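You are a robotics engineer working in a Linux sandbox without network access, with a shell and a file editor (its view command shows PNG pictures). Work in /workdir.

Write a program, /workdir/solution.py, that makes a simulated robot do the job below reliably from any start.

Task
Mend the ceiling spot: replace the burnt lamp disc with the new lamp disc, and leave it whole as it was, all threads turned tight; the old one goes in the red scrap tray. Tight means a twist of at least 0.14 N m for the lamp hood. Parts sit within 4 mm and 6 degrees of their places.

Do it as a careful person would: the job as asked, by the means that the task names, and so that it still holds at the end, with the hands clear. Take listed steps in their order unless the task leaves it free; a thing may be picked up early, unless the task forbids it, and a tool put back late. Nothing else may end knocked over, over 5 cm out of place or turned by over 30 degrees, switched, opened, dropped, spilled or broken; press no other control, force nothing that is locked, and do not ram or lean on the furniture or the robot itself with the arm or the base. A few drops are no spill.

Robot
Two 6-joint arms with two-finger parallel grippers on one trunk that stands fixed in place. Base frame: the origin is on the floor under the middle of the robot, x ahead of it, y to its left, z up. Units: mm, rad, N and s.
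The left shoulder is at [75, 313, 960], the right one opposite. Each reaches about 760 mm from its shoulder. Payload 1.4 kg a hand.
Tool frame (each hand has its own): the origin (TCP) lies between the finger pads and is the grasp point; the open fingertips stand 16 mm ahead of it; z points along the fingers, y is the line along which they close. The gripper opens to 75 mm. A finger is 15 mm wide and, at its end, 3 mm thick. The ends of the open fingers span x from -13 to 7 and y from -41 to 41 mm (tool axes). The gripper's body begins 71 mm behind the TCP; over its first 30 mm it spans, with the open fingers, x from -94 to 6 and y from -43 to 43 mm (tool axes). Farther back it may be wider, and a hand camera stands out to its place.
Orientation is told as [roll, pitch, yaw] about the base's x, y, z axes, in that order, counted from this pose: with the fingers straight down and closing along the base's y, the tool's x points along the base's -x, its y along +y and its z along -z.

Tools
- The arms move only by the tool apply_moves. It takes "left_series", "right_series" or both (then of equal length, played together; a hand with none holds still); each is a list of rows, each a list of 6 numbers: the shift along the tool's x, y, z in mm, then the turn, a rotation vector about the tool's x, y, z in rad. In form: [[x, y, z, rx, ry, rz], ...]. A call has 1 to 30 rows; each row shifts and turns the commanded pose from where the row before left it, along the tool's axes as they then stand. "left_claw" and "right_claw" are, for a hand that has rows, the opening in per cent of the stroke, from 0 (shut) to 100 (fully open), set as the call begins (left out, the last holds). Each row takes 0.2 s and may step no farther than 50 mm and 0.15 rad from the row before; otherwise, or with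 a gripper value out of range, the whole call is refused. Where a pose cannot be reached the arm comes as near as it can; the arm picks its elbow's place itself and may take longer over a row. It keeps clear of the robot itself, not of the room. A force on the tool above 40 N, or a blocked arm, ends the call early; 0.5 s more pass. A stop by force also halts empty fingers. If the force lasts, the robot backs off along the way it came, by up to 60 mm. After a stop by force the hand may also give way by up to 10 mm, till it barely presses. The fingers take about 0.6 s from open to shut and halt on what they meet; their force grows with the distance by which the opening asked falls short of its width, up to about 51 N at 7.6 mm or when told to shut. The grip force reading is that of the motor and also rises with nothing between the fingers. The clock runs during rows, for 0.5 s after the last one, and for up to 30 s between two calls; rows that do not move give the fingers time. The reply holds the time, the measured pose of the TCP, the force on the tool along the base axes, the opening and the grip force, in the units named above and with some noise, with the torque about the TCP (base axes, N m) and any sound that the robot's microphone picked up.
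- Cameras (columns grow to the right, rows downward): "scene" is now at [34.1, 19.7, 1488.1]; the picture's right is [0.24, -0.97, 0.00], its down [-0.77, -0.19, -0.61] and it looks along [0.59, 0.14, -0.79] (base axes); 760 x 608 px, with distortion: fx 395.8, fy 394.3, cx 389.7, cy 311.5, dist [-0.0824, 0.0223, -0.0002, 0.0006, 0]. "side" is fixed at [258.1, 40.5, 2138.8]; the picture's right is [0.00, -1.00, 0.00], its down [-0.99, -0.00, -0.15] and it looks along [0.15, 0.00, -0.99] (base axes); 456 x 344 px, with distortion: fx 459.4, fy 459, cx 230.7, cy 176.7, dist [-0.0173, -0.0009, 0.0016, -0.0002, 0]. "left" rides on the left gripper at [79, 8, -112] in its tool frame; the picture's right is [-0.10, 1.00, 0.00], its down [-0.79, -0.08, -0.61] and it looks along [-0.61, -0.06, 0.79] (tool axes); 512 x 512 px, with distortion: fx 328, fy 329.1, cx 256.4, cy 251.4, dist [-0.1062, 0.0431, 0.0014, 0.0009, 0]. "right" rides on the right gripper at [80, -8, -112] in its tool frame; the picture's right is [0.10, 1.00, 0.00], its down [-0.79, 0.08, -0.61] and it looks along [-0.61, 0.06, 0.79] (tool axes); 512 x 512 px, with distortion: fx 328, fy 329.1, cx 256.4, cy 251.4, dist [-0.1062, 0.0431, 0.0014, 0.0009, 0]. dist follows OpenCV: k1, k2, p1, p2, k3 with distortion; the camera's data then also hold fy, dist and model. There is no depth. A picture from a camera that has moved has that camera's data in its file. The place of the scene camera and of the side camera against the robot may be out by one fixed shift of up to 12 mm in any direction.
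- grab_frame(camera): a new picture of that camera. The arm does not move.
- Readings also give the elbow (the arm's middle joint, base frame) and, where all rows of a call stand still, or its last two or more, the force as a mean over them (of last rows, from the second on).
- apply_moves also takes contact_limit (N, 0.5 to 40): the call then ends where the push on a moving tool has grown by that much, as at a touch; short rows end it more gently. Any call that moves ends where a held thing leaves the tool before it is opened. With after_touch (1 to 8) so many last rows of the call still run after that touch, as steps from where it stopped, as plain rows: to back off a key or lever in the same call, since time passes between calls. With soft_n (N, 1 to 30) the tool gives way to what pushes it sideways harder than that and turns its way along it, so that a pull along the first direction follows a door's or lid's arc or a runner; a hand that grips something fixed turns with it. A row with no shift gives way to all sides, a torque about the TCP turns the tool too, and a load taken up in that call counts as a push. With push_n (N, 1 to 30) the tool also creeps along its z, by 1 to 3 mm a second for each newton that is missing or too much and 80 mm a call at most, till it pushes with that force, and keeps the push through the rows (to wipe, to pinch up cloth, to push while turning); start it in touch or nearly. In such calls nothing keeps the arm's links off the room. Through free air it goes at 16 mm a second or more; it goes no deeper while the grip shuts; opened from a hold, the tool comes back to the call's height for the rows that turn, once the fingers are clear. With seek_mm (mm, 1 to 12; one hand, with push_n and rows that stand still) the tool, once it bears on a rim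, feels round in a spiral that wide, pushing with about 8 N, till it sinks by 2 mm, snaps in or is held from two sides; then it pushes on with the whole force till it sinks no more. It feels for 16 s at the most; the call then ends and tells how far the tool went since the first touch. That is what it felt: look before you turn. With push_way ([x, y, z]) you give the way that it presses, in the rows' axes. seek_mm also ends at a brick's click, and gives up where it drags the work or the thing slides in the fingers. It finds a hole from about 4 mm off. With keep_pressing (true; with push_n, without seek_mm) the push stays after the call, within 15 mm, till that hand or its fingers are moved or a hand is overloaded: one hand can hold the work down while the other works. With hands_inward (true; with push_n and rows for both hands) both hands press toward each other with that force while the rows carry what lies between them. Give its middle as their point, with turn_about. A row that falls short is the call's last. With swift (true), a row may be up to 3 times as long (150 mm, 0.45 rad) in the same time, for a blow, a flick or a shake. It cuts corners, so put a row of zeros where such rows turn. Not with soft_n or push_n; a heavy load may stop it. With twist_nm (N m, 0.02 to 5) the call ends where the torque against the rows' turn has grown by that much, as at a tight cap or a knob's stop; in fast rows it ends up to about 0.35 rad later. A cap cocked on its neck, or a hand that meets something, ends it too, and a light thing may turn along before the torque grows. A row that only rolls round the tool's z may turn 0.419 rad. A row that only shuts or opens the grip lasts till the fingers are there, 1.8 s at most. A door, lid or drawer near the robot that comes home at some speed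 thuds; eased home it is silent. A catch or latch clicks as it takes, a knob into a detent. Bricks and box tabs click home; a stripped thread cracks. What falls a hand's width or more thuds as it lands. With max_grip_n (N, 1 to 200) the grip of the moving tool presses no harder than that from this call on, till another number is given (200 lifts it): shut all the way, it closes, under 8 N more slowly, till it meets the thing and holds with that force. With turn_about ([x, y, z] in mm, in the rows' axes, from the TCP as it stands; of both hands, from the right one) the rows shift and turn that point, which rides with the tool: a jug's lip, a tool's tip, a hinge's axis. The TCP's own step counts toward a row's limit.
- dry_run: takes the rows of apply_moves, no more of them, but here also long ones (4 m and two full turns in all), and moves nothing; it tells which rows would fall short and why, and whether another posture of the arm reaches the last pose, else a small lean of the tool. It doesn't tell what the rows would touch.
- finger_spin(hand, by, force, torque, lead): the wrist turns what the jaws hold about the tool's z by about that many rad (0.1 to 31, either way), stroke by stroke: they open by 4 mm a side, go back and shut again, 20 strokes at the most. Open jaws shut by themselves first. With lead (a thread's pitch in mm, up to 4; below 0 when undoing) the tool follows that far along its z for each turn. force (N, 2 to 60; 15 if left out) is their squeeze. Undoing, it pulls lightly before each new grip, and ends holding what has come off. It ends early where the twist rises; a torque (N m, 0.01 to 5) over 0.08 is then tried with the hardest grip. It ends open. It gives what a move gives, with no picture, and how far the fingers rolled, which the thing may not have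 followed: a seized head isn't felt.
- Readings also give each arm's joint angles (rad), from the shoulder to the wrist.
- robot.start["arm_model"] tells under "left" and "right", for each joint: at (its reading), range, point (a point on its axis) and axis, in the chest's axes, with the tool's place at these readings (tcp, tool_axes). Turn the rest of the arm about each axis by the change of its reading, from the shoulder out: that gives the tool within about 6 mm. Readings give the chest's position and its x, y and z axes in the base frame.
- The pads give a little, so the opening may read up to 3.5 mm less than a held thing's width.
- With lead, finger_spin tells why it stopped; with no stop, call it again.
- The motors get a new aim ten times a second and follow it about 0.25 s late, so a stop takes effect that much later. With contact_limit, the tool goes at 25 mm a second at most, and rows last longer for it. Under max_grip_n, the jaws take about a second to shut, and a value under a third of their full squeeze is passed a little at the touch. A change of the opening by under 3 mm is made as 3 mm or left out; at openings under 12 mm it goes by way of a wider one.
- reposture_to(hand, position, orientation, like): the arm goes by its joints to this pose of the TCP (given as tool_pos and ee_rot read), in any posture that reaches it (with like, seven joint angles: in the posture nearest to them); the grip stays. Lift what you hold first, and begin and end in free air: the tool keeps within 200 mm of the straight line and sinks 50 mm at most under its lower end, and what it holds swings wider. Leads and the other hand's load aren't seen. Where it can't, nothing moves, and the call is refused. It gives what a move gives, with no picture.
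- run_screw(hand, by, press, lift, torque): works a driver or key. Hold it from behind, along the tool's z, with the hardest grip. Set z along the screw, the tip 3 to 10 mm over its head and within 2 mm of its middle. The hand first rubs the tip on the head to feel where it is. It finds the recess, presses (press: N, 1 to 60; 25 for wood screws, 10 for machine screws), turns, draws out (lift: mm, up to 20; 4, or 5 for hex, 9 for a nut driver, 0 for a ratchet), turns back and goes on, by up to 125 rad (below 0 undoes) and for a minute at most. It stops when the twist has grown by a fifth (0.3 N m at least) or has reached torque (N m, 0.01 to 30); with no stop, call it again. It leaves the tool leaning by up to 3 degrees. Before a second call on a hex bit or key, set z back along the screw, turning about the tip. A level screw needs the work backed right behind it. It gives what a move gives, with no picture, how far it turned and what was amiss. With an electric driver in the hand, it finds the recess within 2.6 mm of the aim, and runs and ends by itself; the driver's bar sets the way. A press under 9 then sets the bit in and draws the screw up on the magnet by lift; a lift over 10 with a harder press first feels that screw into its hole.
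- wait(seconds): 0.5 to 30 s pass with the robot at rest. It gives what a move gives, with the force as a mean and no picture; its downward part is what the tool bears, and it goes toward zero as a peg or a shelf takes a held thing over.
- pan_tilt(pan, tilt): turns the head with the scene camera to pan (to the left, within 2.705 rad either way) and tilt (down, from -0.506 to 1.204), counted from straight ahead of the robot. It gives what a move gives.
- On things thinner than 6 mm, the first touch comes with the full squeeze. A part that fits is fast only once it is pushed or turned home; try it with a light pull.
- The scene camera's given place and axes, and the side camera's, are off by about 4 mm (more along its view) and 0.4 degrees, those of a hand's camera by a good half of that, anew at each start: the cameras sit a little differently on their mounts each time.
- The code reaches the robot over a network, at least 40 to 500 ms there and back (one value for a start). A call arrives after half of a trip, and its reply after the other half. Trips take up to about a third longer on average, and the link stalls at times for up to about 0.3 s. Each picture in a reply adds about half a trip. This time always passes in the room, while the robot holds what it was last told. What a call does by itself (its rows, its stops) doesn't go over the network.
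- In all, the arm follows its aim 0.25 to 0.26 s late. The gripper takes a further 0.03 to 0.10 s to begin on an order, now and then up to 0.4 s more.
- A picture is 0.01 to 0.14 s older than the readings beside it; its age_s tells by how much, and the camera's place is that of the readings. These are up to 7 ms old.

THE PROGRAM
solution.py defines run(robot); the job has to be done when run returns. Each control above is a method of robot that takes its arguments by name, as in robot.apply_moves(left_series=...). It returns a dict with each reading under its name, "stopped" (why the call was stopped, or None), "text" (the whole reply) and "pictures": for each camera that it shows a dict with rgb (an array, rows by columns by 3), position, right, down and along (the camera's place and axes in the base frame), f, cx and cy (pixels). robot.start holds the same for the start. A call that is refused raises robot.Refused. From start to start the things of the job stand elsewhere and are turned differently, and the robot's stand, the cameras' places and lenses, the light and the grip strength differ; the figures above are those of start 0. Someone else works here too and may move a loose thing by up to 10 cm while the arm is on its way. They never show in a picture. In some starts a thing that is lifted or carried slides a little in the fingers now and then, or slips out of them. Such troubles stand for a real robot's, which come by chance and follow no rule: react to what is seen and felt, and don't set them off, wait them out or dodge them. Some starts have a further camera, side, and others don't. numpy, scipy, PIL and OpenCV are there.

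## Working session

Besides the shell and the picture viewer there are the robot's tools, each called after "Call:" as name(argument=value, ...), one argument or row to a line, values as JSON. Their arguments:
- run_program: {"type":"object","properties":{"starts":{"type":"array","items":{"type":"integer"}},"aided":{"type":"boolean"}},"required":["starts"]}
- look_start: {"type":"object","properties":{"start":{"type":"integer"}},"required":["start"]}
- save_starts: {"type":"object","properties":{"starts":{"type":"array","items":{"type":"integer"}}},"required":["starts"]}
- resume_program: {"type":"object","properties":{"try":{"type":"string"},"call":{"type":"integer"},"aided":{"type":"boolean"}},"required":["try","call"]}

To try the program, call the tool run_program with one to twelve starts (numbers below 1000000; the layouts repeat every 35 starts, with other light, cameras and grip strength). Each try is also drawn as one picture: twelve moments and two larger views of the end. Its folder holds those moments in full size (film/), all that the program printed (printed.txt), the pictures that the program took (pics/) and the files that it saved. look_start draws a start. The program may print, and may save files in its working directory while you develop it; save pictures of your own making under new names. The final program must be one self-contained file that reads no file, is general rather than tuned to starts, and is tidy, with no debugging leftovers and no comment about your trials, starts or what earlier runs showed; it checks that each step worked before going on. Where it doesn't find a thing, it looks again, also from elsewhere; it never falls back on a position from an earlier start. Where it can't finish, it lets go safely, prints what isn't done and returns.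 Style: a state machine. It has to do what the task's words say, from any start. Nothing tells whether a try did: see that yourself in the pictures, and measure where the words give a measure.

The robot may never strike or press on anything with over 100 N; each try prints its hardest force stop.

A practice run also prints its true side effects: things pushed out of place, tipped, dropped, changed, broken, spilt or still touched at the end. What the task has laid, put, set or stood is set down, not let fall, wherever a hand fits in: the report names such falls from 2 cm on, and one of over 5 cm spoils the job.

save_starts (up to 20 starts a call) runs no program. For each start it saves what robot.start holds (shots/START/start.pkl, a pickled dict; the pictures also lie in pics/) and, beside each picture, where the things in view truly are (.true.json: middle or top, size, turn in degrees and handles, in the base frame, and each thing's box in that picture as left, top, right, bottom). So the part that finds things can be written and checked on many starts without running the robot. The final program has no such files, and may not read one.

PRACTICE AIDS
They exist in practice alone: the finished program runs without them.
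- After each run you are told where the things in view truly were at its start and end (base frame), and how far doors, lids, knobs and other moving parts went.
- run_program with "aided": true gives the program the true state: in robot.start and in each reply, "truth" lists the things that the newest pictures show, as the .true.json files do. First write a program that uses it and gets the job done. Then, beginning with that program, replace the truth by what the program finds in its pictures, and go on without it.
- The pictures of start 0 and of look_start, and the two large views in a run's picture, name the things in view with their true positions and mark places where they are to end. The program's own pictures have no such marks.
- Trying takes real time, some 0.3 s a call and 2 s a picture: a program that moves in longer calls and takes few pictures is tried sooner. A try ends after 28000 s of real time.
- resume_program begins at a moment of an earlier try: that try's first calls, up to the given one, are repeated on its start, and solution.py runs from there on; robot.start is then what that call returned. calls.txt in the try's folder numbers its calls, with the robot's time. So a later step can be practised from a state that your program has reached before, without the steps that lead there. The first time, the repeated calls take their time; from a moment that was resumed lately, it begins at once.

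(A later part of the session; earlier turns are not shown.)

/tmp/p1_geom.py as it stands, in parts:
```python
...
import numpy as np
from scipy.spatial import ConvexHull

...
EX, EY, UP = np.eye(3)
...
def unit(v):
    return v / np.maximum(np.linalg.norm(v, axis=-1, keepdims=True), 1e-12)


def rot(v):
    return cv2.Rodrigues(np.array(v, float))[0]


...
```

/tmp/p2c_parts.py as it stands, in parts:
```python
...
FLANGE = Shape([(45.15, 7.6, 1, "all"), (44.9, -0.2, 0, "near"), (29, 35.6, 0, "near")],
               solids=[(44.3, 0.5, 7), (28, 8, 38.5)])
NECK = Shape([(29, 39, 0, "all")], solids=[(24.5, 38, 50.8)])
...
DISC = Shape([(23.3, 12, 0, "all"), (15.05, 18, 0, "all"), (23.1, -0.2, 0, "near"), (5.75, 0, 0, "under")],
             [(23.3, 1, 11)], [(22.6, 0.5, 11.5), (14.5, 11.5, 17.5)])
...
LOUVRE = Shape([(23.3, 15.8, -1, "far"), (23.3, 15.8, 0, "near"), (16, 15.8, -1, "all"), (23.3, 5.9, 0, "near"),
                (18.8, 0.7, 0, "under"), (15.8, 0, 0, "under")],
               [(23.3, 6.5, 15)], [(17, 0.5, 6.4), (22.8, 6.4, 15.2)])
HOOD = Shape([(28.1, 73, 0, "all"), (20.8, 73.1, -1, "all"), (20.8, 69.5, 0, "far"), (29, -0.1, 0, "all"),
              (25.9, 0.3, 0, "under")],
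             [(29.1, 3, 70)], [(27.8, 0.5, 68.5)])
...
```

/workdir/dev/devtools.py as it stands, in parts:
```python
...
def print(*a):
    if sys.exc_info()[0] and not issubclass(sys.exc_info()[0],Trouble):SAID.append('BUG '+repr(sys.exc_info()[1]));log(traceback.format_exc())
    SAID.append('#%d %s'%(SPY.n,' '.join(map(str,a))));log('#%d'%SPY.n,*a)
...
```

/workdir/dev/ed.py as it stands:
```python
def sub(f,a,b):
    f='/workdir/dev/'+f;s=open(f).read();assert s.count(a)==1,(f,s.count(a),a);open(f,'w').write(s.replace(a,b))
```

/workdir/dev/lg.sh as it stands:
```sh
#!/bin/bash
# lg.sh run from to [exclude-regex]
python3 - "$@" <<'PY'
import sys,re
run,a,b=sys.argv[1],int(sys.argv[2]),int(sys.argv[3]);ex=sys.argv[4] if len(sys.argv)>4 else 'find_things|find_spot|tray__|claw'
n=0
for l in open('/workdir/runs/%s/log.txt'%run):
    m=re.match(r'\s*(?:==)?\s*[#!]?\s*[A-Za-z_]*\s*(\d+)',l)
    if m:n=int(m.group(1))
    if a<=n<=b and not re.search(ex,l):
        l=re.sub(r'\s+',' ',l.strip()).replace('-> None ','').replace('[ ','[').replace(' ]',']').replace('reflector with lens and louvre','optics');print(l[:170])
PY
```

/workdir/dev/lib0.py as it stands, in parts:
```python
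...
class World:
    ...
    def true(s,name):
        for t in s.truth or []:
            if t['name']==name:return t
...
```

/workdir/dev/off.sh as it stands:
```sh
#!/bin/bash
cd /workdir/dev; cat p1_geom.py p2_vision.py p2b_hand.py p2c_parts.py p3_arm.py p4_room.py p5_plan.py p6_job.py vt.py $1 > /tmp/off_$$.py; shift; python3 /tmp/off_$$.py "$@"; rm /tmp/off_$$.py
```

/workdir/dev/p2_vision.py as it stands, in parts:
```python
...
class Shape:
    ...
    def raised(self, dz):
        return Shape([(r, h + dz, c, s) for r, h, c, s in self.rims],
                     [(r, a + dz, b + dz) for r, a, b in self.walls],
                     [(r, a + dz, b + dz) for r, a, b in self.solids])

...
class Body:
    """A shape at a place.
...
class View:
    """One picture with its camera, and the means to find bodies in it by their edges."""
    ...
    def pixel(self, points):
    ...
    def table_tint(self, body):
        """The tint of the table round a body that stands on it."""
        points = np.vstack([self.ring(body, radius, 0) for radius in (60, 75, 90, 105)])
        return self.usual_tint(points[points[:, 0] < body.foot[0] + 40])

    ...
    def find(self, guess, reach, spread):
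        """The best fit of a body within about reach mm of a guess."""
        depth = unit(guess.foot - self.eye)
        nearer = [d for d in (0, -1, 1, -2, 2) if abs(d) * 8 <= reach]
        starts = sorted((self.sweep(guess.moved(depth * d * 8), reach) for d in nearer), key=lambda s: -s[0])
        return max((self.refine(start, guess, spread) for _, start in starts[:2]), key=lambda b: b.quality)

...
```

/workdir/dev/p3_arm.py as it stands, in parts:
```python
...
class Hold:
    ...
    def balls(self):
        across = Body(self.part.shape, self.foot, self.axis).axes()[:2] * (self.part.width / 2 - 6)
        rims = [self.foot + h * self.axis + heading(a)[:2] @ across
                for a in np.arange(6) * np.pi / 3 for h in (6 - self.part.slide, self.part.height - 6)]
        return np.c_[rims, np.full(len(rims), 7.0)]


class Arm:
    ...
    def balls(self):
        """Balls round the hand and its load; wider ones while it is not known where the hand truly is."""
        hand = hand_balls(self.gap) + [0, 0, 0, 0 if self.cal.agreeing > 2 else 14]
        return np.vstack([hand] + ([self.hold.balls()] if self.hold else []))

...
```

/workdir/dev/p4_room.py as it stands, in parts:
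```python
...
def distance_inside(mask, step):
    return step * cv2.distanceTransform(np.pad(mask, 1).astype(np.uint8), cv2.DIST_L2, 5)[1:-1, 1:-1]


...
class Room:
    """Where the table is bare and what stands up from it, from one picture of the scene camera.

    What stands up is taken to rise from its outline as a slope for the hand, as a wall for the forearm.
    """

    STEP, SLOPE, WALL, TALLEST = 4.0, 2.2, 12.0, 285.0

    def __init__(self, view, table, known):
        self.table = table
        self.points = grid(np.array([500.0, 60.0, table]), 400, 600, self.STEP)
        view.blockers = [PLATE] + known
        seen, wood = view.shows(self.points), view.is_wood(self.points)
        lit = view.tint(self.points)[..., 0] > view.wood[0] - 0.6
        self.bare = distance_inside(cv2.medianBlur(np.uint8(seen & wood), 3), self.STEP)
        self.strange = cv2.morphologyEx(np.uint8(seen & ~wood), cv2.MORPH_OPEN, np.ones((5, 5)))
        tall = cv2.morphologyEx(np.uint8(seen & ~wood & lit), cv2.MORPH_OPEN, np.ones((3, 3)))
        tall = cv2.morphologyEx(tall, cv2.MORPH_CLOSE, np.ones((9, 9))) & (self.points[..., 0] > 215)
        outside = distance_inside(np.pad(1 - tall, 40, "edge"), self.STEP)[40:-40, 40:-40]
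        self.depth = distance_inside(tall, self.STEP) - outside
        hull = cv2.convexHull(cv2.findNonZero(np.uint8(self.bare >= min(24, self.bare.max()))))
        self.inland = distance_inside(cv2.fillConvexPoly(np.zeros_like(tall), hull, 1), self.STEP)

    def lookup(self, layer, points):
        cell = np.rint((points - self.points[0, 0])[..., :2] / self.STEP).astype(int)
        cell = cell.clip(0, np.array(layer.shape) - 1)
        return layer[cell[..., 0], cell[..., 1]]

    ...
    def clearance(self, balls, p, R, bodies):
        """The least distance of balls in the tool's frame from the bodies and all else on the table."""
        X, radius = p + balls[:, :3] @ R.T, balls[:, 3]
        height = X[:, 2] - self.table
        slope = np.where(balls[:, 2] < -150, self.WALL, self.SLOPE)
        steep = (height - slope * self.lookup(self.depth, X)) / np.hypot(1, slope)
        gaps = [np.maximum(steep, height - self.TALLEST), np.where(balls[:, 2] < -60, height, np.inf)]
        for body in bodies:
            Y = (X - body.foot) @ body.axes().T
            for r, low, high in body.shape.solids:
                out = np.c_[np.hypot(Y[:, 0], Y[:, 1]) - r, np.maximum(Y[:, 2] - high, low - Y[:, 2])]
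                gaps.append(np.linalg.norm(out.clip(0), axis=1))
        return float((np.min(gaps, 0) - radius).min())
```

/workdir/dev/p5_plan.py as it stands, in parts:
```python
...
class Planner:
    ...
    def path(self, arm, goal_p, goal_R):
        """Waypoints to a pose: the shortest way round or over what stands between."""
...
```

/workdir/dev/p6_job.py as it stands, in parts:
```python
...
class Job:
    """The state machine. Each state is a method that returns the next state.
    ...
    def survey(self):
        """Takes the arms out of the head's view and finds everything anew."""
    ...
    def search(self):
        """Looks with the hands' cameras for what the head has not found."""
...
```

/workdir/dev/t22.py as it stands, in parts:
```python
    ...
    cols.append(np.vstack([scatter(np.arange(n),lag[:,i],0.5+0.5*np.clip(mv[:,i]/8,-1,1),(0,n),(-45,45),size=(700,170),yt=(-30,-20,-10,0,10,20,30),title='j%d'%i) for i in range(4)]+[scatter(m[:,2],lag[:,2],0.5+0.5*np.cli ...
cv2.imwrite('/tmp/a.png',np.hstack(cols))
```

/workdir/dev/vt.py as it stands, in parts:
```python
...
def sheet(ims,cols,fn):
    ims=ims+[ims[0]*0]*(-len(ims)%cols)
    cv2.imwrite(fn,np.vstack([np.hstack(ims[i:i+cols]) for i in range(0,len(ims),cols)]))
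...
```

```bash
cd /workdir; cat dev/vt.py | head -60; sed -n 76,125p solution.py; sed -n 456,545p solution.py; ls shots | head -50 | tr '\n' ' '; python3 - <<'E'
import json,glob
f=sorted(glob.glob('/workdir/shots/*/pics/*scene.true.json'))[:1] or glob.glob('/workdir/shots/*/*scene*.true.json')[:1]
print(f)
t=json.load(open(f[0]))
for x in (t if isinstance(t,list) else t['things']):
    if 'leaflet' in x['name']:print(x)
E
```

```text
# offline vision tools (exec after the parts)
import pickle,glob,sys
sys.modules["<run_path>"]=sys.modules["__main__"]
np.set_printoptions(precision=2,suppress=True,linewidth=170)
def loadv(fn):
    d=pickle.load(open(fn,'rb'))
    if 'jpg' in d:d['rgb']=cv2.imdecode(d['jpg'],1)
    v=View(d);v.truth=d.get('truth')
    if d.get('hand') is not None:v.blockers.append(hand_blocks(*d['hand']))
    v.name=fn.split('/')[-1];return v
def draw(v,bodies,zoom=3,size=None,gamma=.6,flip=True,text='',out=520):
    P=np.vstack([v.outline(b)[1] for b in bodies]);c=(P.min(0)+P.max(0))/2
    size=size or int(max(np.ptp(P,axis=0).max()*1.25,60));zoom=out/size
    M=np.array([[zoom,0,out/2-zoom*c[0]],[0,zoom,out/2-zoom*c[1]]])
    im=(255*(v.rgb/255.)**gamma).astype('uint8')[...,::-1]
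    im=cv2.warpAffine(np.ascontiguousarray(im),M,(out,out),flags=cv2.INTER_CUBIC)
    for b,col in zip(bodies,[(0,255,0),(255,0,255),(0,200,255),(255,200,0)]*5):
        for p in v.outline(b)[1]:
            q=M@np.r_[p,1];cv2.circle(im,(int(q[0]*16),int(q[1]*16)),20,col,-1,cv2.LINE_AA,4)
    if flip:im=np.ascontiguousarray(im[::-1,::-1])
    cv2.putText(im,getattr(v,'name','')+' '+' '.join('%.2f'%b.quality for b in bodies)+' '+text,(4,16),0,.5,(0,255,255),1);return im
def sheet(ims,cols,fn):
    ims=ims+[ims[0]*0]*(-len(ims)%cols)
    cv2.imwrite(fn,np.vstack([np.hstack(ims[i:i+cols]) for i in range(0,len(ims),cols)]))
def geo(items,shape,fixed=(),W=1.5,spread=(5,5,.03),rounds=4):
    """items: [view, body]; adjusts radius and height of the rims, radius of the walls"""
    for _ in range(rounds):
        nr=len(shape.rims);n=2*nr+len(shape.walls);A=np.eye(n)/1.0**2;B=np.zeros(n);cnt=np.zeros(n);good=np.zeros(n)
        for it in items:
            v,b=it[:2];pr=it[2] if len(it)>2 else b;b=v.refine(Body(shape,b.foot,b.axis),pr,spread,(2,1.5,1.5));it[1]=b
            P,px,N,C,K=v.outline(b);s=v.sees(px);P,px,N,C,K=P[s],px[s],N[s],C[s],K[s].astype(int)
            way,w,g=v.offsets(P,px,N,C,W);w0=w*(abs(way)<.9);w=w/(1+(way/.7)**2)**2
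            X=P-b.foot;radial=unit(X-np.outer(X@b.axis,b.axis));G=np.zeros((len(P),n));i=np.arange(len(P));r=K<nr
            G[i[r],2*K[r]]=(g*radial).sum(1)[r];G[i[r],2*K[r]+1]=(g@b.axis)[r];G[i[~r],K[~r]+nr]=(g*radial).sum(1)[~r]
            col=np.where(r,2*K,K+nr);np.add.at(cnt,col,1);np.add.at(good,col,w0)
            J=np.c_[g,np.cross(X,g)];tie=np.diag(np.array(spread,float)[[0,0,1,2,2,2]]**-2)
            I=np.linalg.inv(J.T@(J*w[:,None])+tie);GW=G.T*w;GJ=GW@J
            A+=GW@G-GJ@I@GJ.T;B+=GW@way-GJ@I@(J.T@(w*way))
        for f in fixed:A[f,f]+=1e6
        d=np.linalg.solve(A,B)
        shape=Shape([(round(r+d[2*k],2),round(h+d[2*k+1],2),c,s) for k,(r,h,c,s) in enumerate(shape.rims)],[(round(r+d[2*nr+k],2),a,b) for k,(r,a,b) in enumerate(shape.walls)],shape.solids)
    for k,r in enumerate(shape.rims):print('  rim',[float(x) for x in r[:2]],r[2:],'n',cnt[2*k],'good %.2f'%(good[2*k]/max(cnt[2*k],1)))
    for k,r in enumerate(shape.walls):print('  wall',[float(x) for x in r],'n',cnt[2*nr+k],'good %.2f'%(good[2*nr+k]/max(cnt[2*nr+k],1)))
    return shape
def scatter(x,y,c=None,xl=None,yl=None,size=(560,170),xt=(),yt=(),title=''):
    im=np.full((size[1],size[0],3),255,np.uint8);xl=xl or (min(x),max(x));yl=yl or (min(y),max(y))
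    X=lambda v:int((v-xl[0])/(xl[1]-xl[0])*(size[0]-40)+30);Y=lambda v:int(size[1]-14-(v-yl[0])/(yl[1]-yl[0])*(size[1]-20))
    for v,l in xt:cv2.line(im,(X(v),0),(X(v),size[1]),(215,215,215));cv2.putText(im,str(l),(X(v)-8,size[1]-2),0,.35,(0,0,0))
    for v in yt:cv2.line(im,(0,Y(v)),(size[0],Y(v)),(215,215,215));cv2.putText(im,str(v),(0,Y(v)),0,.35,(0,0,0))
    for k,(a,b) in enumerate(zip(x,y)):
        col=(0,0,0) if c is None else tuple(int(v) for v in cv2.applyColorMap(np.uint8([[255*min(1,c[k])]]),cv2.COLORMAP_JET)[0,0])
        cv2.circle(im,(X(a),Y(b)),2,col,-1)
    cv2.putText(im,title,(40,12),0,.45,(0,0,0));return im

# ---------------------------------------------------------------- kinematics

SHOULDER = {"left": np.array([60.0, 300.0, 960.0]), "right": np.array([60.0, -300.0, 960.0])}
JOINT_AXES = np.array([UP, EY, EY, EY, EX, UP])
LINKS = np.array([[20, 0, 0], [0, 0, 264], [-60, 0, 245], [0, 0, 74], [0, 0, 0], [44, 0, 166.3]])
JOINT_LOW = np.array([-1.9, -1.0, 0.62, -1.45, -1.2, -1.95])
JOINT_HIGH = np.array([1.9, 1.95, 2.9, 1.47, 1.2, 1.95])


def chain(side, q):
    """Points on the six joint axes and the TCP, the axes, and the tool's orientation."""
    points, axes, R = [SHOULDER[side]], [], np.eye(3)
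    for angle, axis, link in zip(q, JOINT_AXES, LINKS):
        axes.append(R @ axis)
        R = R @ rot(axis * angle)
        points.append(points[-1] + R @ link)
    return np.array(points), np.array(axes), R


def forward(side, q):
    points, _, R = chain(side, q)
    return points[-1], R


def jacobian(side, q):
    points, axes, _ = chain(side, q)
    return np.vstack([np.cross(axes, points[-1] - points[:-1]).T, axes.T])


def inverse(side, p, R):
    """Joint angles (elbow up) for a tool pose; out of reach gives a straight elbow."""
    wrist = p - R @ LINKS[5] - SHOULDER[side]
    swing = np.arctan2(wrist[1], wrist[0])
    M = rot(-UP * swing) @ R
    pitch = np.arctan2(M[0, 2], M[2, 2]) % (2 * np.pi)
    out = np.hypot(wrist[0], wrist[1]) - LINKS[0, 0] - LINKS[3, 2] * np.sin(pitch)
    up = wrist[2] - LINKS[3, 2] * np.cos(pitch)
    upper, fore = np.linalg.norm(LINKS[1:3], axis=1)
    bend = np.arccos(np.clip((out**2 + up**2 - upper**2 - fore**2) / (2 * upper * fore), -1, 1))
    lift = np.arctan2(out, up) - np.arctan2(fore * np.sin(bend), upper + fore * np.cos(bend))
    elbow = bend + np.arctan2(-LINKS[2, 0], LINKS[2, 2])
    return np.array([swing, lift, elbow, pitch - lift - elbow,
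                     -np.arcsin(np.clip(M[1, 2], -1, 1)), np.arctan2(M[1, 0], M[1, 1])])


# ---------------------------------------------------------------- edge fitting

FAINT_FIT, GOOD_FIT, FALLEN_FIT, SURE_FIT = 0.35, 0.45, 0.56, 0.63

        return float(np.log(strength / self.sample(self.light, pixels) + 0.01)[self.sees(pixels)].mean())


class Blocks:
    """Convex solids, given by their faces in a frame, that hide things from a camera."""

    def __init__(self, solids, p=np.zeros(3), R=np.eye(3)):
        self.solids, self.p, self.R = solids, p, R

    def hides(self, points, eye, grow=0.0):
        X, d = (points - self.p) @ self.R, (eye - points) @ self.R
        hidden = np.zeros(len(X), bool)
        for faces in self.solids:
            rate = d @ faces[:, :3].T
            t = (grow - faces[:, 3] - X @ faces[:, :3].T) / np.where(np.abs(rate) < 1e-9, 1e-9, rate)
            hidden |= np.where(rate < 0, t, 0).max(1).clip(0) < np.where(rate < 0, 1, t).min(1).clip(max=1)
        return hidden


# ---------------------------------------------------------------- the robot's own shape

OPEN = 75.0
PARK_YAW = {"left": 0.45, "right": 0.0}
PARKED_HAND = Shape(solids=[(80, 15, 100), (115, 100, 340)])
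CAMERA = np.array([79.0, 0.0, -112.0])
PLATE_CORNER = np.array([164.0, 432.0, 850.0])
PLATE = Blocks([ConvexHull(list(itertools.product(*zip((-200, -432, 846), PLATE_CORNER)))).equations])
PALM = ConvexHull(list(itertools.product((-94, 11), (-70, 70), (-60, -101)))).equations
FINGER = ConvexHull([[7, 0, 16], [7, 3, 16], [-9, 0, 15], [-9, 3, 15], [4, 10, -8], [10, 23, -51],
                     [8, 0, -71], [8, 27, -71], [-76, 0, -71], [-76, 27, -71]]).equations


def hand_blocks(p, R, gap):
    finger = FINGER - np.outer(FINGER[:, 1], [0, 0, 0, gap / 2])
    return Blocks([finger, finger * [1, -1, 1, 1], PALM], p, R)


def plate_in(view):
    """The robot's plate, shifted to where its front edge shows against the table, or None."""
    points = grid(PLATE_CORNER * [1, 0, 1] + view.eye * EY, 30, 200, 1)
    seen = view.shows(points)
    wood = (view.is_wood(points) & seen).sum(1) / np.maximum(seen.sum(1), 1)
    step = (wood[3:] - wood[:-3]) * (seen[:-3].sum(1) > 15) * (wood[:-3] < 0.15)
    return Blocks(PLATE.solids, (points[step.argmax() + 1, 0] - PLATE_CORNER) * EX) if step.max() > 0.65 else None


def hand_balls(gap):
    """Balls (x, y, z, radius; tool frame) that cover the fingers, palm, camera and wrist."""
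    half = [[-1, gap / 2 + 1, 9, 7], [-8, gap / 2 + 3, -14, 11], [-6, gap / 2 + 9, -42, 15],
            [-42, gap / 2 + 9, -52, 15], [-10, 50, -85, 20], [-75, 50, -85, 22]]
    middle = [[*CAMERA, 21], [40, 0, -125, 20], [-44, 0, -120, 45], [-44, 0, -166, 42]]
    return np.vstack([half, np.array(half) * [1, -1, 1, 1], middle])


def pad_tip(lean):
    """The lowest part of the finger pads, in the tool's frame."""
    return np.array([np.interp(lean, (-0.6, 0, 0.6), (-6, -1, 4)), 0, 15.5])


def grip_pose(point, yaw, lean):
    R = attitude(yaw, lean)
    return point - R @ pad_tip(lean), R


# ---------------------------------------------------------------- the lamp's parts

FLANGE = Shape([(45.15, 7.6, 1, "all"), (44.9, -0.2, 0, "near"), (29, 35.6, 0, "near")],
               solids=[(44.3, 0.5, 7), (28, 8, 38.5)])
NECK = Shape([(29, 39, 0, "all")], solids=[(24.5, 38, 50.8)])
PIN = Shape([(25, 51.2, 0, "all"), (5.4, 57.3, 0, "far"), (5.7, 52.3, 0, "near")], solids=[(4.5, 51, 56.5)])
DISC = Shape([(23.3, 12, 0, "all"), (15.05, 18, 0, "all"), (23.1, -0.2, 0, "near"), (5.75, 0, 0, "under")],
             [(23.3, 1, 11)], [(22.6, 0.5, 11.5), (14.5, 11.5, 17.5)])
REFLECTOR = Shape([(23.3, 24, 0, "all"), (19.5, 24, 0, "all"), (23.3, 0, 0, "near"), (15, 0.3, 0, "under")],
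                  [(23.3, 1, 23)], [(22.8, 0.5, 23.5)])
LENS = Shape([(23.3, 16.9, 0, "all"), (19.5, 16.9, 0, "all"), (23.3, 6, 0, "near"), (19, 0.7, 0, "under")],
             [(23.3, 7, 16)], [(17, 0.5, 6.5), (22.8, 6.5, 16.4)])
LOUVRE = Shape([(23.3, 15.8, -1, "far"), (23.3, 15.8, 0, "near"), (16, 15.8, -1, "all"), (23.3, 5.9, 0, "near"),
                (18.8, 0.7, 0, "under"), (15.8, 0, 0, "under")],
               [(23.3, 6.5, 15)], [(17, 0.5, 6.4), (22.8, 6.4, 15.2)])
HOOD = Shape([(28.1, 73, 0, "all"), (20.8, 73.1, -1, "all"), (20.8, 69.5, 0, "far"), (29, -0.1, 0, "all"),
              (25.9, 0.3, 0, "under")],
             [(29.1, 3, 70)], [(27.8, 0.5, 68.5)])
HOOD_GROOVES = Shape([(29, h, 0, "near") for h in (6.5, 10, 13.5)])
TRAY = Shape(solids=[(72, 0, 22)])
TRAY_SIZE, TRAY_FLOOR = np.array([120.0, 90.0]), 4.0
HOOD_TIGHT, HOOD_LOOSE, THREAD = 40.5, 45.0, 3 * 2 * np.pi
TABLE_GUESS = 740.0
HOVER = 22.0


0 1 10 11 12 13 14 15 16 17 18 19 2 20 21 22 23 24 25 26 27 28 29 3 30 31 32 33 34 4 5 6 7 8 9 ['/workdir/shots/0/pics/000_scene.true.json']
{'name': 'leaflet', 'centre': [183.0, 749.0, 873.0], 'size': [420.0, 193.0, 265.0], 'yaw': -45.0, 'tilt': 0, 'foot_top_z': [740.0, 1005.0], 'box': [-6, 270, 176, 483]}
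{'name': 'leaflet', 'centre': [586.0, 344.0, 873.0], 'size': [420.0, 193.0, 265.0], 'yaw': -52.0, 'tilt': 0, 'foot_top_z': [740.0, 1005.0], 'box': [177, 167, 409, 357]}
```

```bash
cd /workdir; cat runs/058_start139/pics/228_scene.json; echo; cat runs/058_start139/pics/242_left.json; echo; cat dev/x_resume.py; cat dev/ed.py; cat dev/sm.sh
```

```text
{"position": [29.9, 11.3, 1481.6], "right": [0.1474, -0.9891, 0.0], "down": [-0.8329, -0.1241, -0.5393], "along": [0.5334, 0.0795, -0.8421], "f": 364.7, "cx": 389.7, "cy": 311.5, "fy": 363.3, "dist": [-0.0824, 0.0223, -0.0002, 0.0006, 0], "model": "radial", "age_s": 0.027}
{"position": [237.1, 212.7, 945.7], "right": [0.6276, 0.7776, 0.0371], "down": [0.4365, -0.3911, 0.8103], "along": [0.6447, -0.4924, -0.5848], "f": 328.0, "cx": 256.4, "cy": 251.4, "fy": 329.1, "dist": [-0.1062, 0.0431, 0.0014, 0.0009, 0], "model": "radial", "age_s": 0.045}


def _resume(self):
    js=[pickle.load(open('/workdir/runs/%s/job%s.pkl'%tuple(r.split(':')),'rb')) for r in RESUME.split(',')]
    j=min(js,key=lambda j:sum(np.linalg.norm(a.read_p-b.read_p) for a,b in zip(j.arms,self.arms)))
    for k in 'table scene_shift thread tight scrapped'.split():setattr(self,k,getattr(j,k))
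    mine={p.name:p for p in self.singles+self.piles}
    self.mounted=[mine[p.name] for p in j.mounted];self.set_thread(j.thread)
    for a,b in zip(self.arms,j.arms):
        a.cal.x=b.cal.x;a.cal.agreeing=9*b.calibrated;a.calibrated,a.wood,a.shift,a.band=b.calibrated,b.wood,b.shift,b.band
    self.place_spot(j.spot.foot,True)
    for p in j.loose:self.place_part(mine[p.name],Body(mine[p.name].shape,p.body.foot,p.body.axis))
    self.leads=list(j.leads);self.unsure=j.unsure;self.spilled=getattr(j,'spilled',True)
    self.inspected=[mine[p.name] for p in getattr(j,'inspected',j.mounted)]
    _jrun(self)
_jrun=Job.run;Job.run=_resume
def sub(f,a,b):
    f='/workdir/dev/'+f;s=open(f).read();assert s.count(a)==1,(f,s.count(a),a);open(f,'w').write(s.replace(a,b))
#!/bin/bash
# sm.sh RUN from to : states, finds, truth
./lg.sh $1 $2 $3 'search [0-9]+ \(|find |tray__|claw|glide|measure|small_th|support|find_fallen|stops so|see_hold|holds_disc|== survey|== put_aside|== recover|slip_on|turn_hood' | awk '/^place_part/{ if(!f) next } /^== search/{f=1} /^== (stand|take|put|scrap|insp|unsc|tigh)/{f=0} {print}' | sed -E 's/-> None//; s/ t=[0-9]+//; s/place_part/P/; s/frosted //' | cut -c1-${4:-130}
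```

```bash
cd /workdir/dev; cat > t68.py <<'E'
import json
from PIL import Image
def pic(fn):
    d=json.load(open(fn+'.json'));d={k:(np.array(v) if isinstance(v,list) else v) for k,v in d.items()};d['rgb']=np.array(Image.open(fn+'.png').convert('RGB'));return View(d)
R_='/workdir/runs/058_start139/pics/'
v=pic(R_+'228_scene');spot=Body(FLANGE+NECK+DISC.raised(52),np.array([324,148,740.]))
f=v.find(spot,22,(15,3,.01));v.eye+=spot.foot-f.foot;v.wood=v.table_tint(spot)
hood=Body(HOOD,np.array([375,28,740.]));hood=v.search(HOOD,np.array([380,30,740.]),80,lambda a,b:True);print(hood.foot)
room=Room(v,740.,[spot,hood])
def frame(c,yaw):return np.array([*c,740.]),rot(UP*np.radians(yaw))
def board(c,yaw,top):
    o,Q=frame(c,yaw);return np.array([o+Q@[x,y,z] for x,y,z in((-210,-96,0),(210,-96,0),(210,top,265),(-210,top,265))])
im=np.ascontiguousarray(v.rgb[...,::-1])
for top,col in((24,(0,255,0)),):
    B=board((574,242),-35,top);print(B.round());cv2.polylines(im,[v.pixel(B).astype(np.int32)],True,col,1)
w=pic(R_+'257_scene');w.eye=v.eye
l=w.search(LOUVRE,np.array([350,330,740.]),100,lambda a,b:True);print('louvre',l.foot,l.quality)
top=np.zeros(room.depth.shape+(3,),np.uint8);top[...,0]=255*(room.depth>0);top[...,1]=np.clip(room.bare*3,0,255)
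top=cv2.resize(top,None,fx=3,fy=3,interpolation=0)
P=lambda X:(((X-room.points[0,0])[...,[1,0]]/4+.5)*3).astype(np.int32)
cv2.polylines(top,[P(B)],True,(255,255,255),1);cv2.polylines(top,[P(board((565,217),-29,24))],True,(0,0,255),1);cv2.circle(top,tuple(map(int,P(l.foot))),17,(0,0,255),2)
top=np.ascontiguousarray(top[::-1,::-1]);H=max(len(top),len(im))
pad=lambda a:np.vstack([a,np.zeros((H-len(a),)+a.shape[1:],np.uint8)])
cv2.imwrite('/tmp/a.png',np.hstack([pad(im),pad(top)]))
# model height along the board's left edge
for t in np.linspace(0,1,6):
    X=B[0]+t*(B[3]-B[0]);print('left edge',X.round(),'true h %.0f'%(X[2]-740),'model h %.0f'%(2.2*room.lookup(room.depth,X)))
E
./off.sh t68.py
```

```text
[366.22  24.77 739.7 ]
[[ 347.  284.  740.]
 [ 691.   43.  740.]
 [ 760.  141. 1005.]
 [ 416.  382. 1005.]]
louvre [347.35 401.25 739.87] 0.9525921153017071
left edge [347. 284. 740.] true h 0 model h -18
left edge [361. 303. 793.] true h 53 model h -12
left edge [374. 323. 846.] true h 106 model h -9
left edge [388. 343. 899.] true h 159 model h -12
left edge [402. 362. 952.] true h 212 model h -19
left edge [ 416.  382. 1005.] true h 265 model h -18
```

View /tmp/a.png

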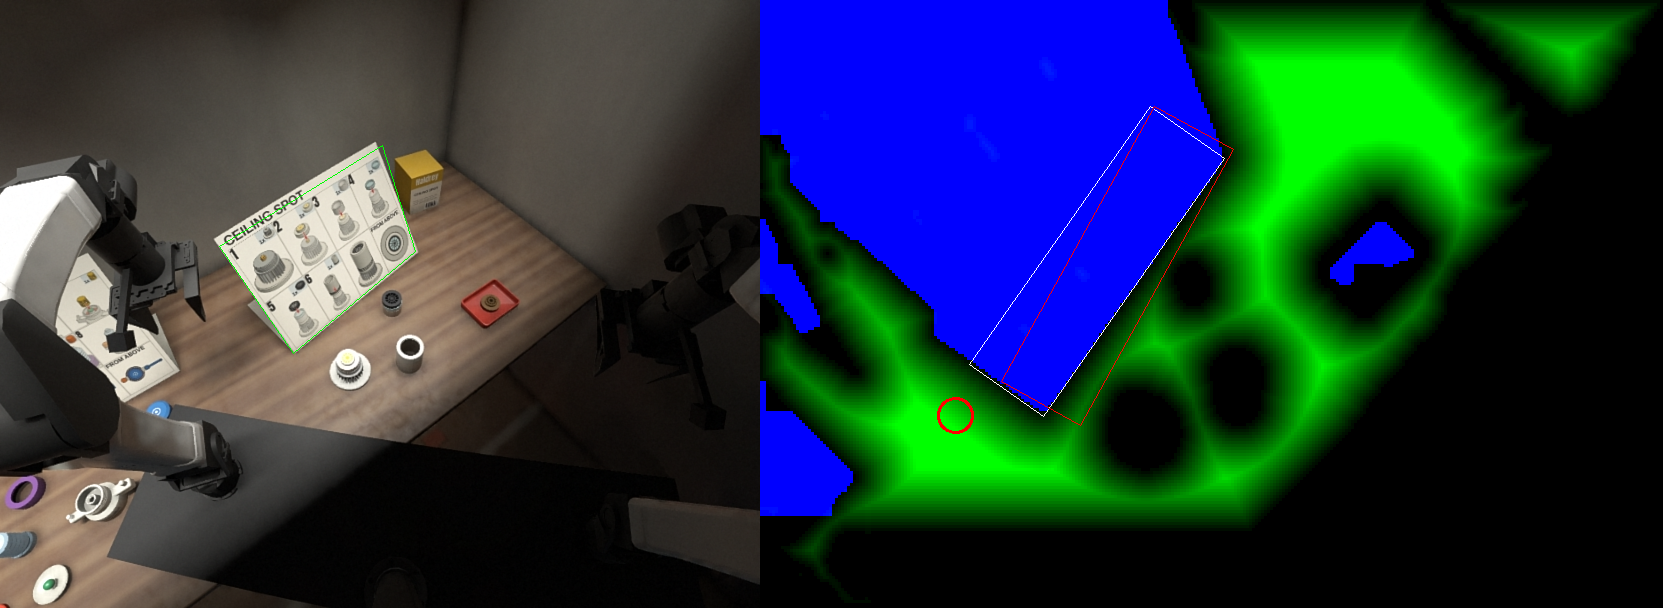

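```bash
cd /workdir/dev; cat > /tmp/e.py <<'E'
from ed import sub
sub('p1_geom.py',"from scipy.spatial import ConvexHull","from scipy.ndimage import distance_transform_edt\nfrom scipy.spatial import ConvexHull")
sub('p4_room.py','''    What stands up is taken to rise from its outline as a slope for the hand, as a wall for the forearm.
    """

    STEP, SLOPE, WALL, TALLEST = 4.0, 2.2, 12.0, 285.0
''','''    What stands up is taken to rise from the outline that faces the camera, as a slope for the hand and as a wall
    for the forearm, and to end at its sides in cliffs that overhang a little.
    """

    STEP, SLOPE, WALL, OVERHANG, TALLEST = 4.0, 2.2, 12.0, 0.1, 285.0
''')
sub('p4_room.py','''        outside = distance_inside(np.pad(1 - tall, 40, "edge"), self.STEP)[40:-40, 40:-40]
        self.depth = distance_inside(tall, self.STEP) - outside
''','''        outside, nearest = distance_transform_edt(1 - tall, self.STEP, return_indices=True)
        self.depth = distance_inside(tall, self.STEP) - outside
        inward = unit(np.dstack(np.gradient(cv2.GaussianBlur(self.depth, (0, 0), 3))))
        faces_eye = np.sum(inward * unit((self.points - view.eye)[..., :2]), -1) > 0.3
        front = faces_eye & (tall > 0) & (self.depth < 1.5 * self.STEP)
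        self.behind = np.maximum(self.depth, distance_transform_edt(~front, self.STEP)[tuple(nearest)] - outside)
''')
sub('p4_room.py','''        steep = (height - slope * self.lookup(self.depth, X)) / np.hypot(1, slope)
        gaps = [np.maximum(steep, height - self.TALLEST), np.where(balls[:, 2] < -60, height, np.inf)]
''','''        steep = (height - slope * self.lookup(self.behind, X)) / np.hypot(1, slope)
        beside = -self.lookup(self.depth, X) - self.OVERHANG * height
        gaps = [np.max([steep, beside, height - self.TALLEST], 0), np.where(balls[:, 2] < -60, height, np.inf)]
''')
E
cp /tmp/e.py ./e_tmp.py; python3 e_tmp.py; rm e_tmp.py; sed -n 1,12p p4_room.py
cat > t69.py <<'E'
import json,re,os
from PIL import Image
from multiprocessing import Pool
def picd(fn):
    d=json.load(open(fn+'.json'));d={k:(np.array(v) if isinstance(v,list) else v) for k,v in d.items()};d['rgb']=np.array(Image.open(fn+'.png').convert('RGB'));return d
def truth(s):
    return json.load(open('/workdir/shots/%d/pics/000_scene.true.json'%(s%35)))
def leaf(s):
    T=truth(s);T=T if isinstance(T,list) else T['things']
    return T
runs={}
for r in sorted(glob.glob('/workdir/runs/*_start*')):
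    s=int(r.split('start')[-1])
    if os.path.exists(r+'/pics/005_scene.png') and int(os.path.basename(r)[:3])>=40:runs[s%35]=(s,r)
print(len(runs))
def one(l):
    s,r=runs[l];T=leaf(s);st=pickle.load(open('/workdir/shots/%d/start.pkl'%l,'rb'))
    class Rb:
        start=st
        def pan_tilt(s,**k):pass
        def grab_frame(s,**k):return {'pictures':{'scene':picd(r+'/pics/005_scene')}}
    j=Job(Rb());j.park=lambda **k:None;j.survey();room=j.planner.room
    L=[t for t in T if t['name']=='leaflet' and t['centre'][0]>400]
    H=np.clip(np.where(room.depth>0,room.behind,0)*2.2,0,285)/285*255;H0=np.clip(room.depth*2.2,0,285)/285*255
    ims=[]
    for h in (H,):
        top=cv2.applyColorMap(np.uint8(h),cv2.COLORMAP_JET);top[room.depth<=0]=0;top[room.bare>0]=(60,60,60)
        top=cv2.resize(top,None,fx=1,fy=1,interpolation=0)
        P=lambda X:(((X-room.points[0,0])[...,[1,0]]/4)).round().astype(np.int32)
        for t in L:
            o,Q=np.array([*t['centre'][:2],740.]),rot(UP*np.radians(t['yaw']))
            cv2.polylines(top,[P(np.array([o+Q@[x,y,z] for x,y,z in((-210,-96,0),(210,-96,0),(210,24,265),(-210,24,265))]))],True,(255,255,255),1)
        cv2.circle(top,tuple(map(int,P(j.spot.foot))),11,(0,255,255),1)
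        top=np.ascontiguousarray(top[::-1,::-1]);cv2.putText(top,str(s),(4,190),0,.5,(255,255,255));ims.append(top)
    return ims[0]
with Pool(8) as p:ims=p.map(one,sorted(runs))
sheet(ims,6,'/tmp/a.png')
E
nproc; ./off.sh t69.py
```

```text
# ---------------------------------------------------------------- the table

def distance_inside(mask, step):
    return step * cv2.distanceTransform(np.pad(mask, 1).astype(np.uint8), cv2.DIST_L2, 5)[1:-1, 1:-1]


def is_white(view, body, radius, height):
    """Whether a ring on the body is brighter and cooler than the table round it."""
    change = view.usual_tint(view.ring(body, radius, height)) - view.usual_tint(view.ring(body, radius + 18, 0))
    return change[0] > 0.12 and -0.7 < change[2] < -0.06 and change[1] > -0.3


2
35
```

View /tmp/a.png

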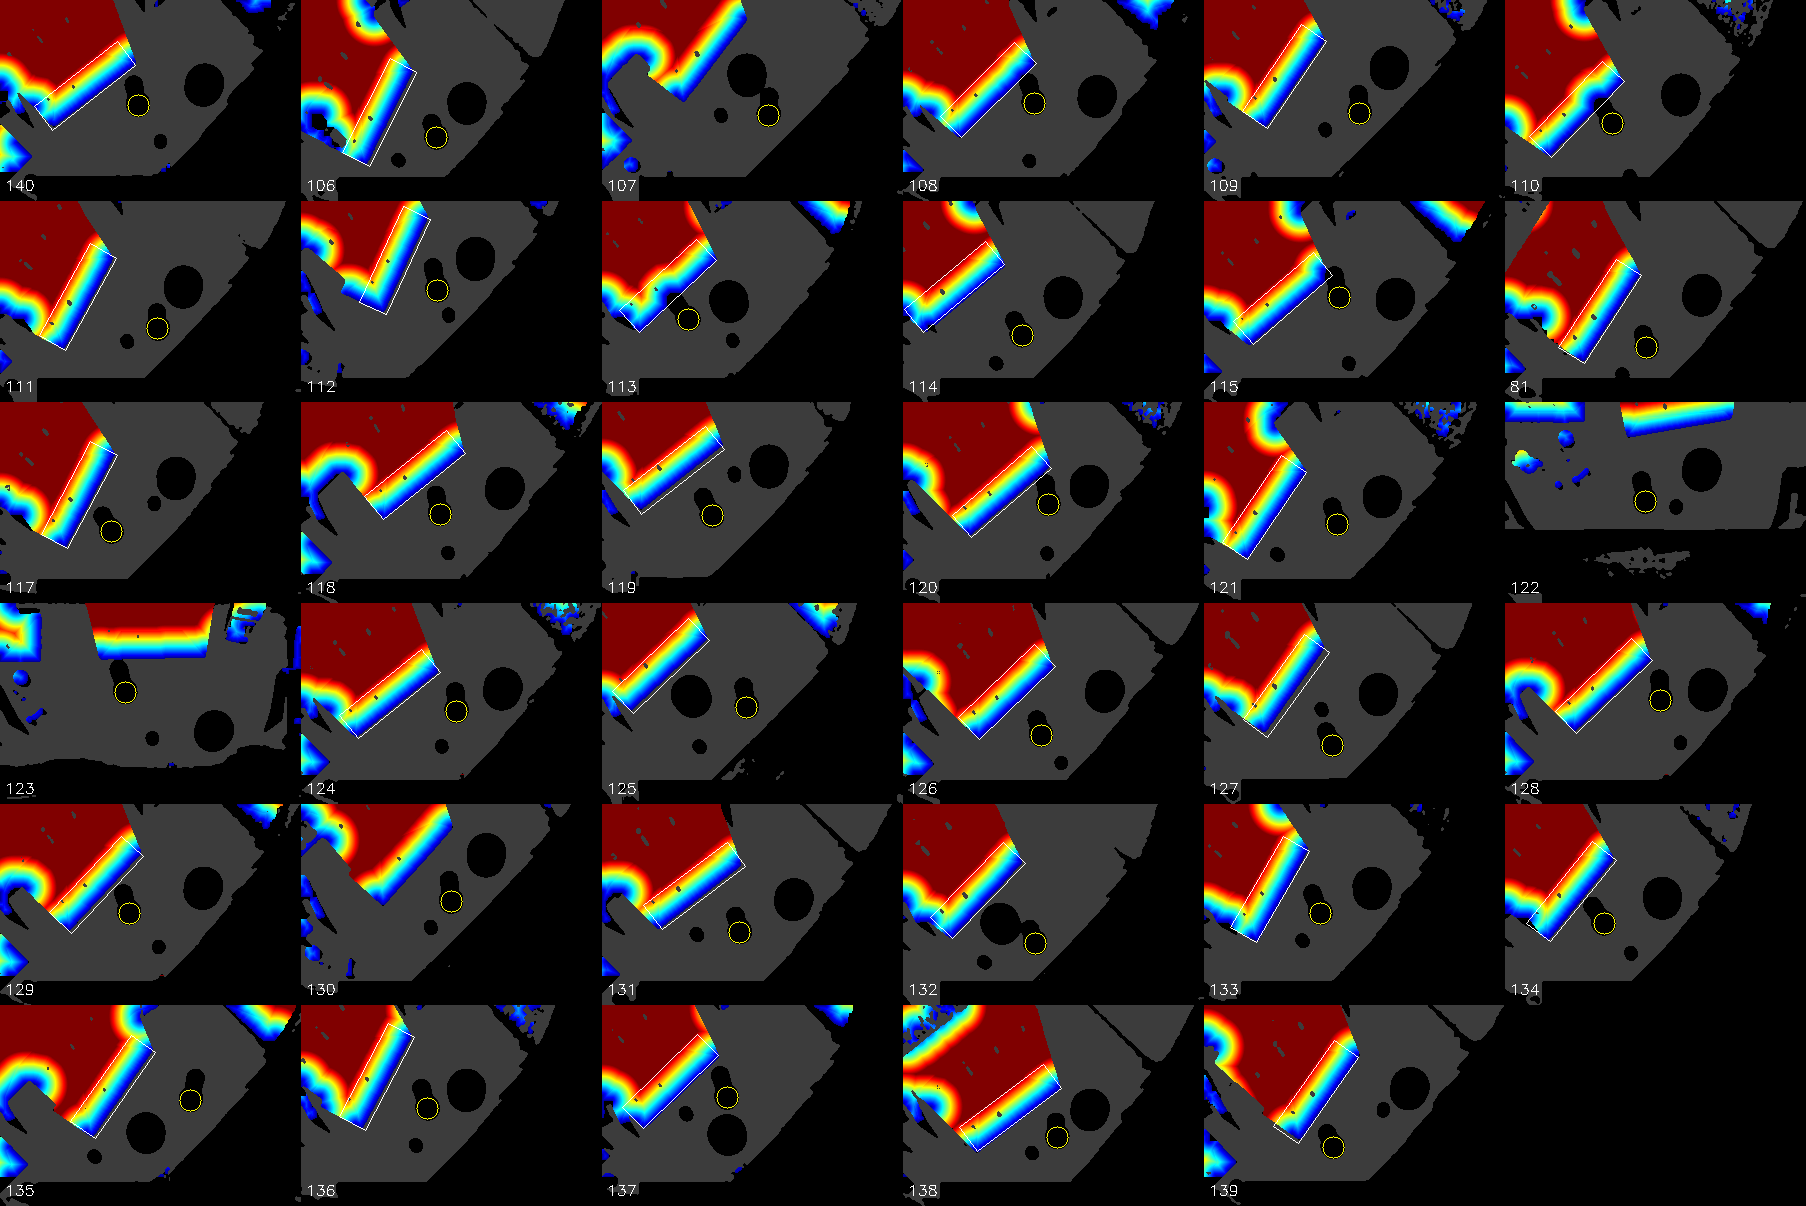

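```bash
cd /workdir/dev; cat > e_tmp.py <<'E'
from ed import sub
sub('p4_room.py','''        inward = unit(np.dstack(np.gradient(cv2.GaussianBlur(self.depth, (0, 0), 3))))
        faces_eye = np.sum(inward * unit((self.points - view.eye)[..., :2]), -1) > 0.3
        front = faces_eye & (tall > 0) & (self.depth < 1.5 * self.STEP)
        self.behind = np.maximum(self.depth, distance_transform_edt(~front, self.STEP)[tuple(nearest)] - outside)
''','''        self.behind = np.maximum(self.depth, self.behind_front(view.eye)[tuple(nearest)] - outside)
''')
sub('p4_room.py','''    def lookup(self, layer, points):
''','''    def behind_front(self, eye):
        """How far each place lies from an outline that faces the eye; in a small patch, at most its width."""
        inward = unit(np.dstack(np.gradient(cv2.GaussianBlur(self.depth, (0, 0), 5))))
        faces_eye = np.sum(inward * unit((self.points - eye)[..., :2]), -1) > 0.4
        front = faces_eye & (self.depth > 0) & (self.depth < 1.5 * self.STEP)
        return np.minimum(distance_transform_edt(~front, self.STEP), 2 * cv2.dilate(self.depth, np.ones((41, 41))))

    def lookup(self, layer, points):
''')
E
python3 e_tmp.py; rm e_tmp.py; sed -i 's/Pool(8)/Pool(2)/' t69.py; time ./off.sh t69.py
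```

```text
35
real	0m32.747s
user	1m0.402s
sys	0m0.966s
```

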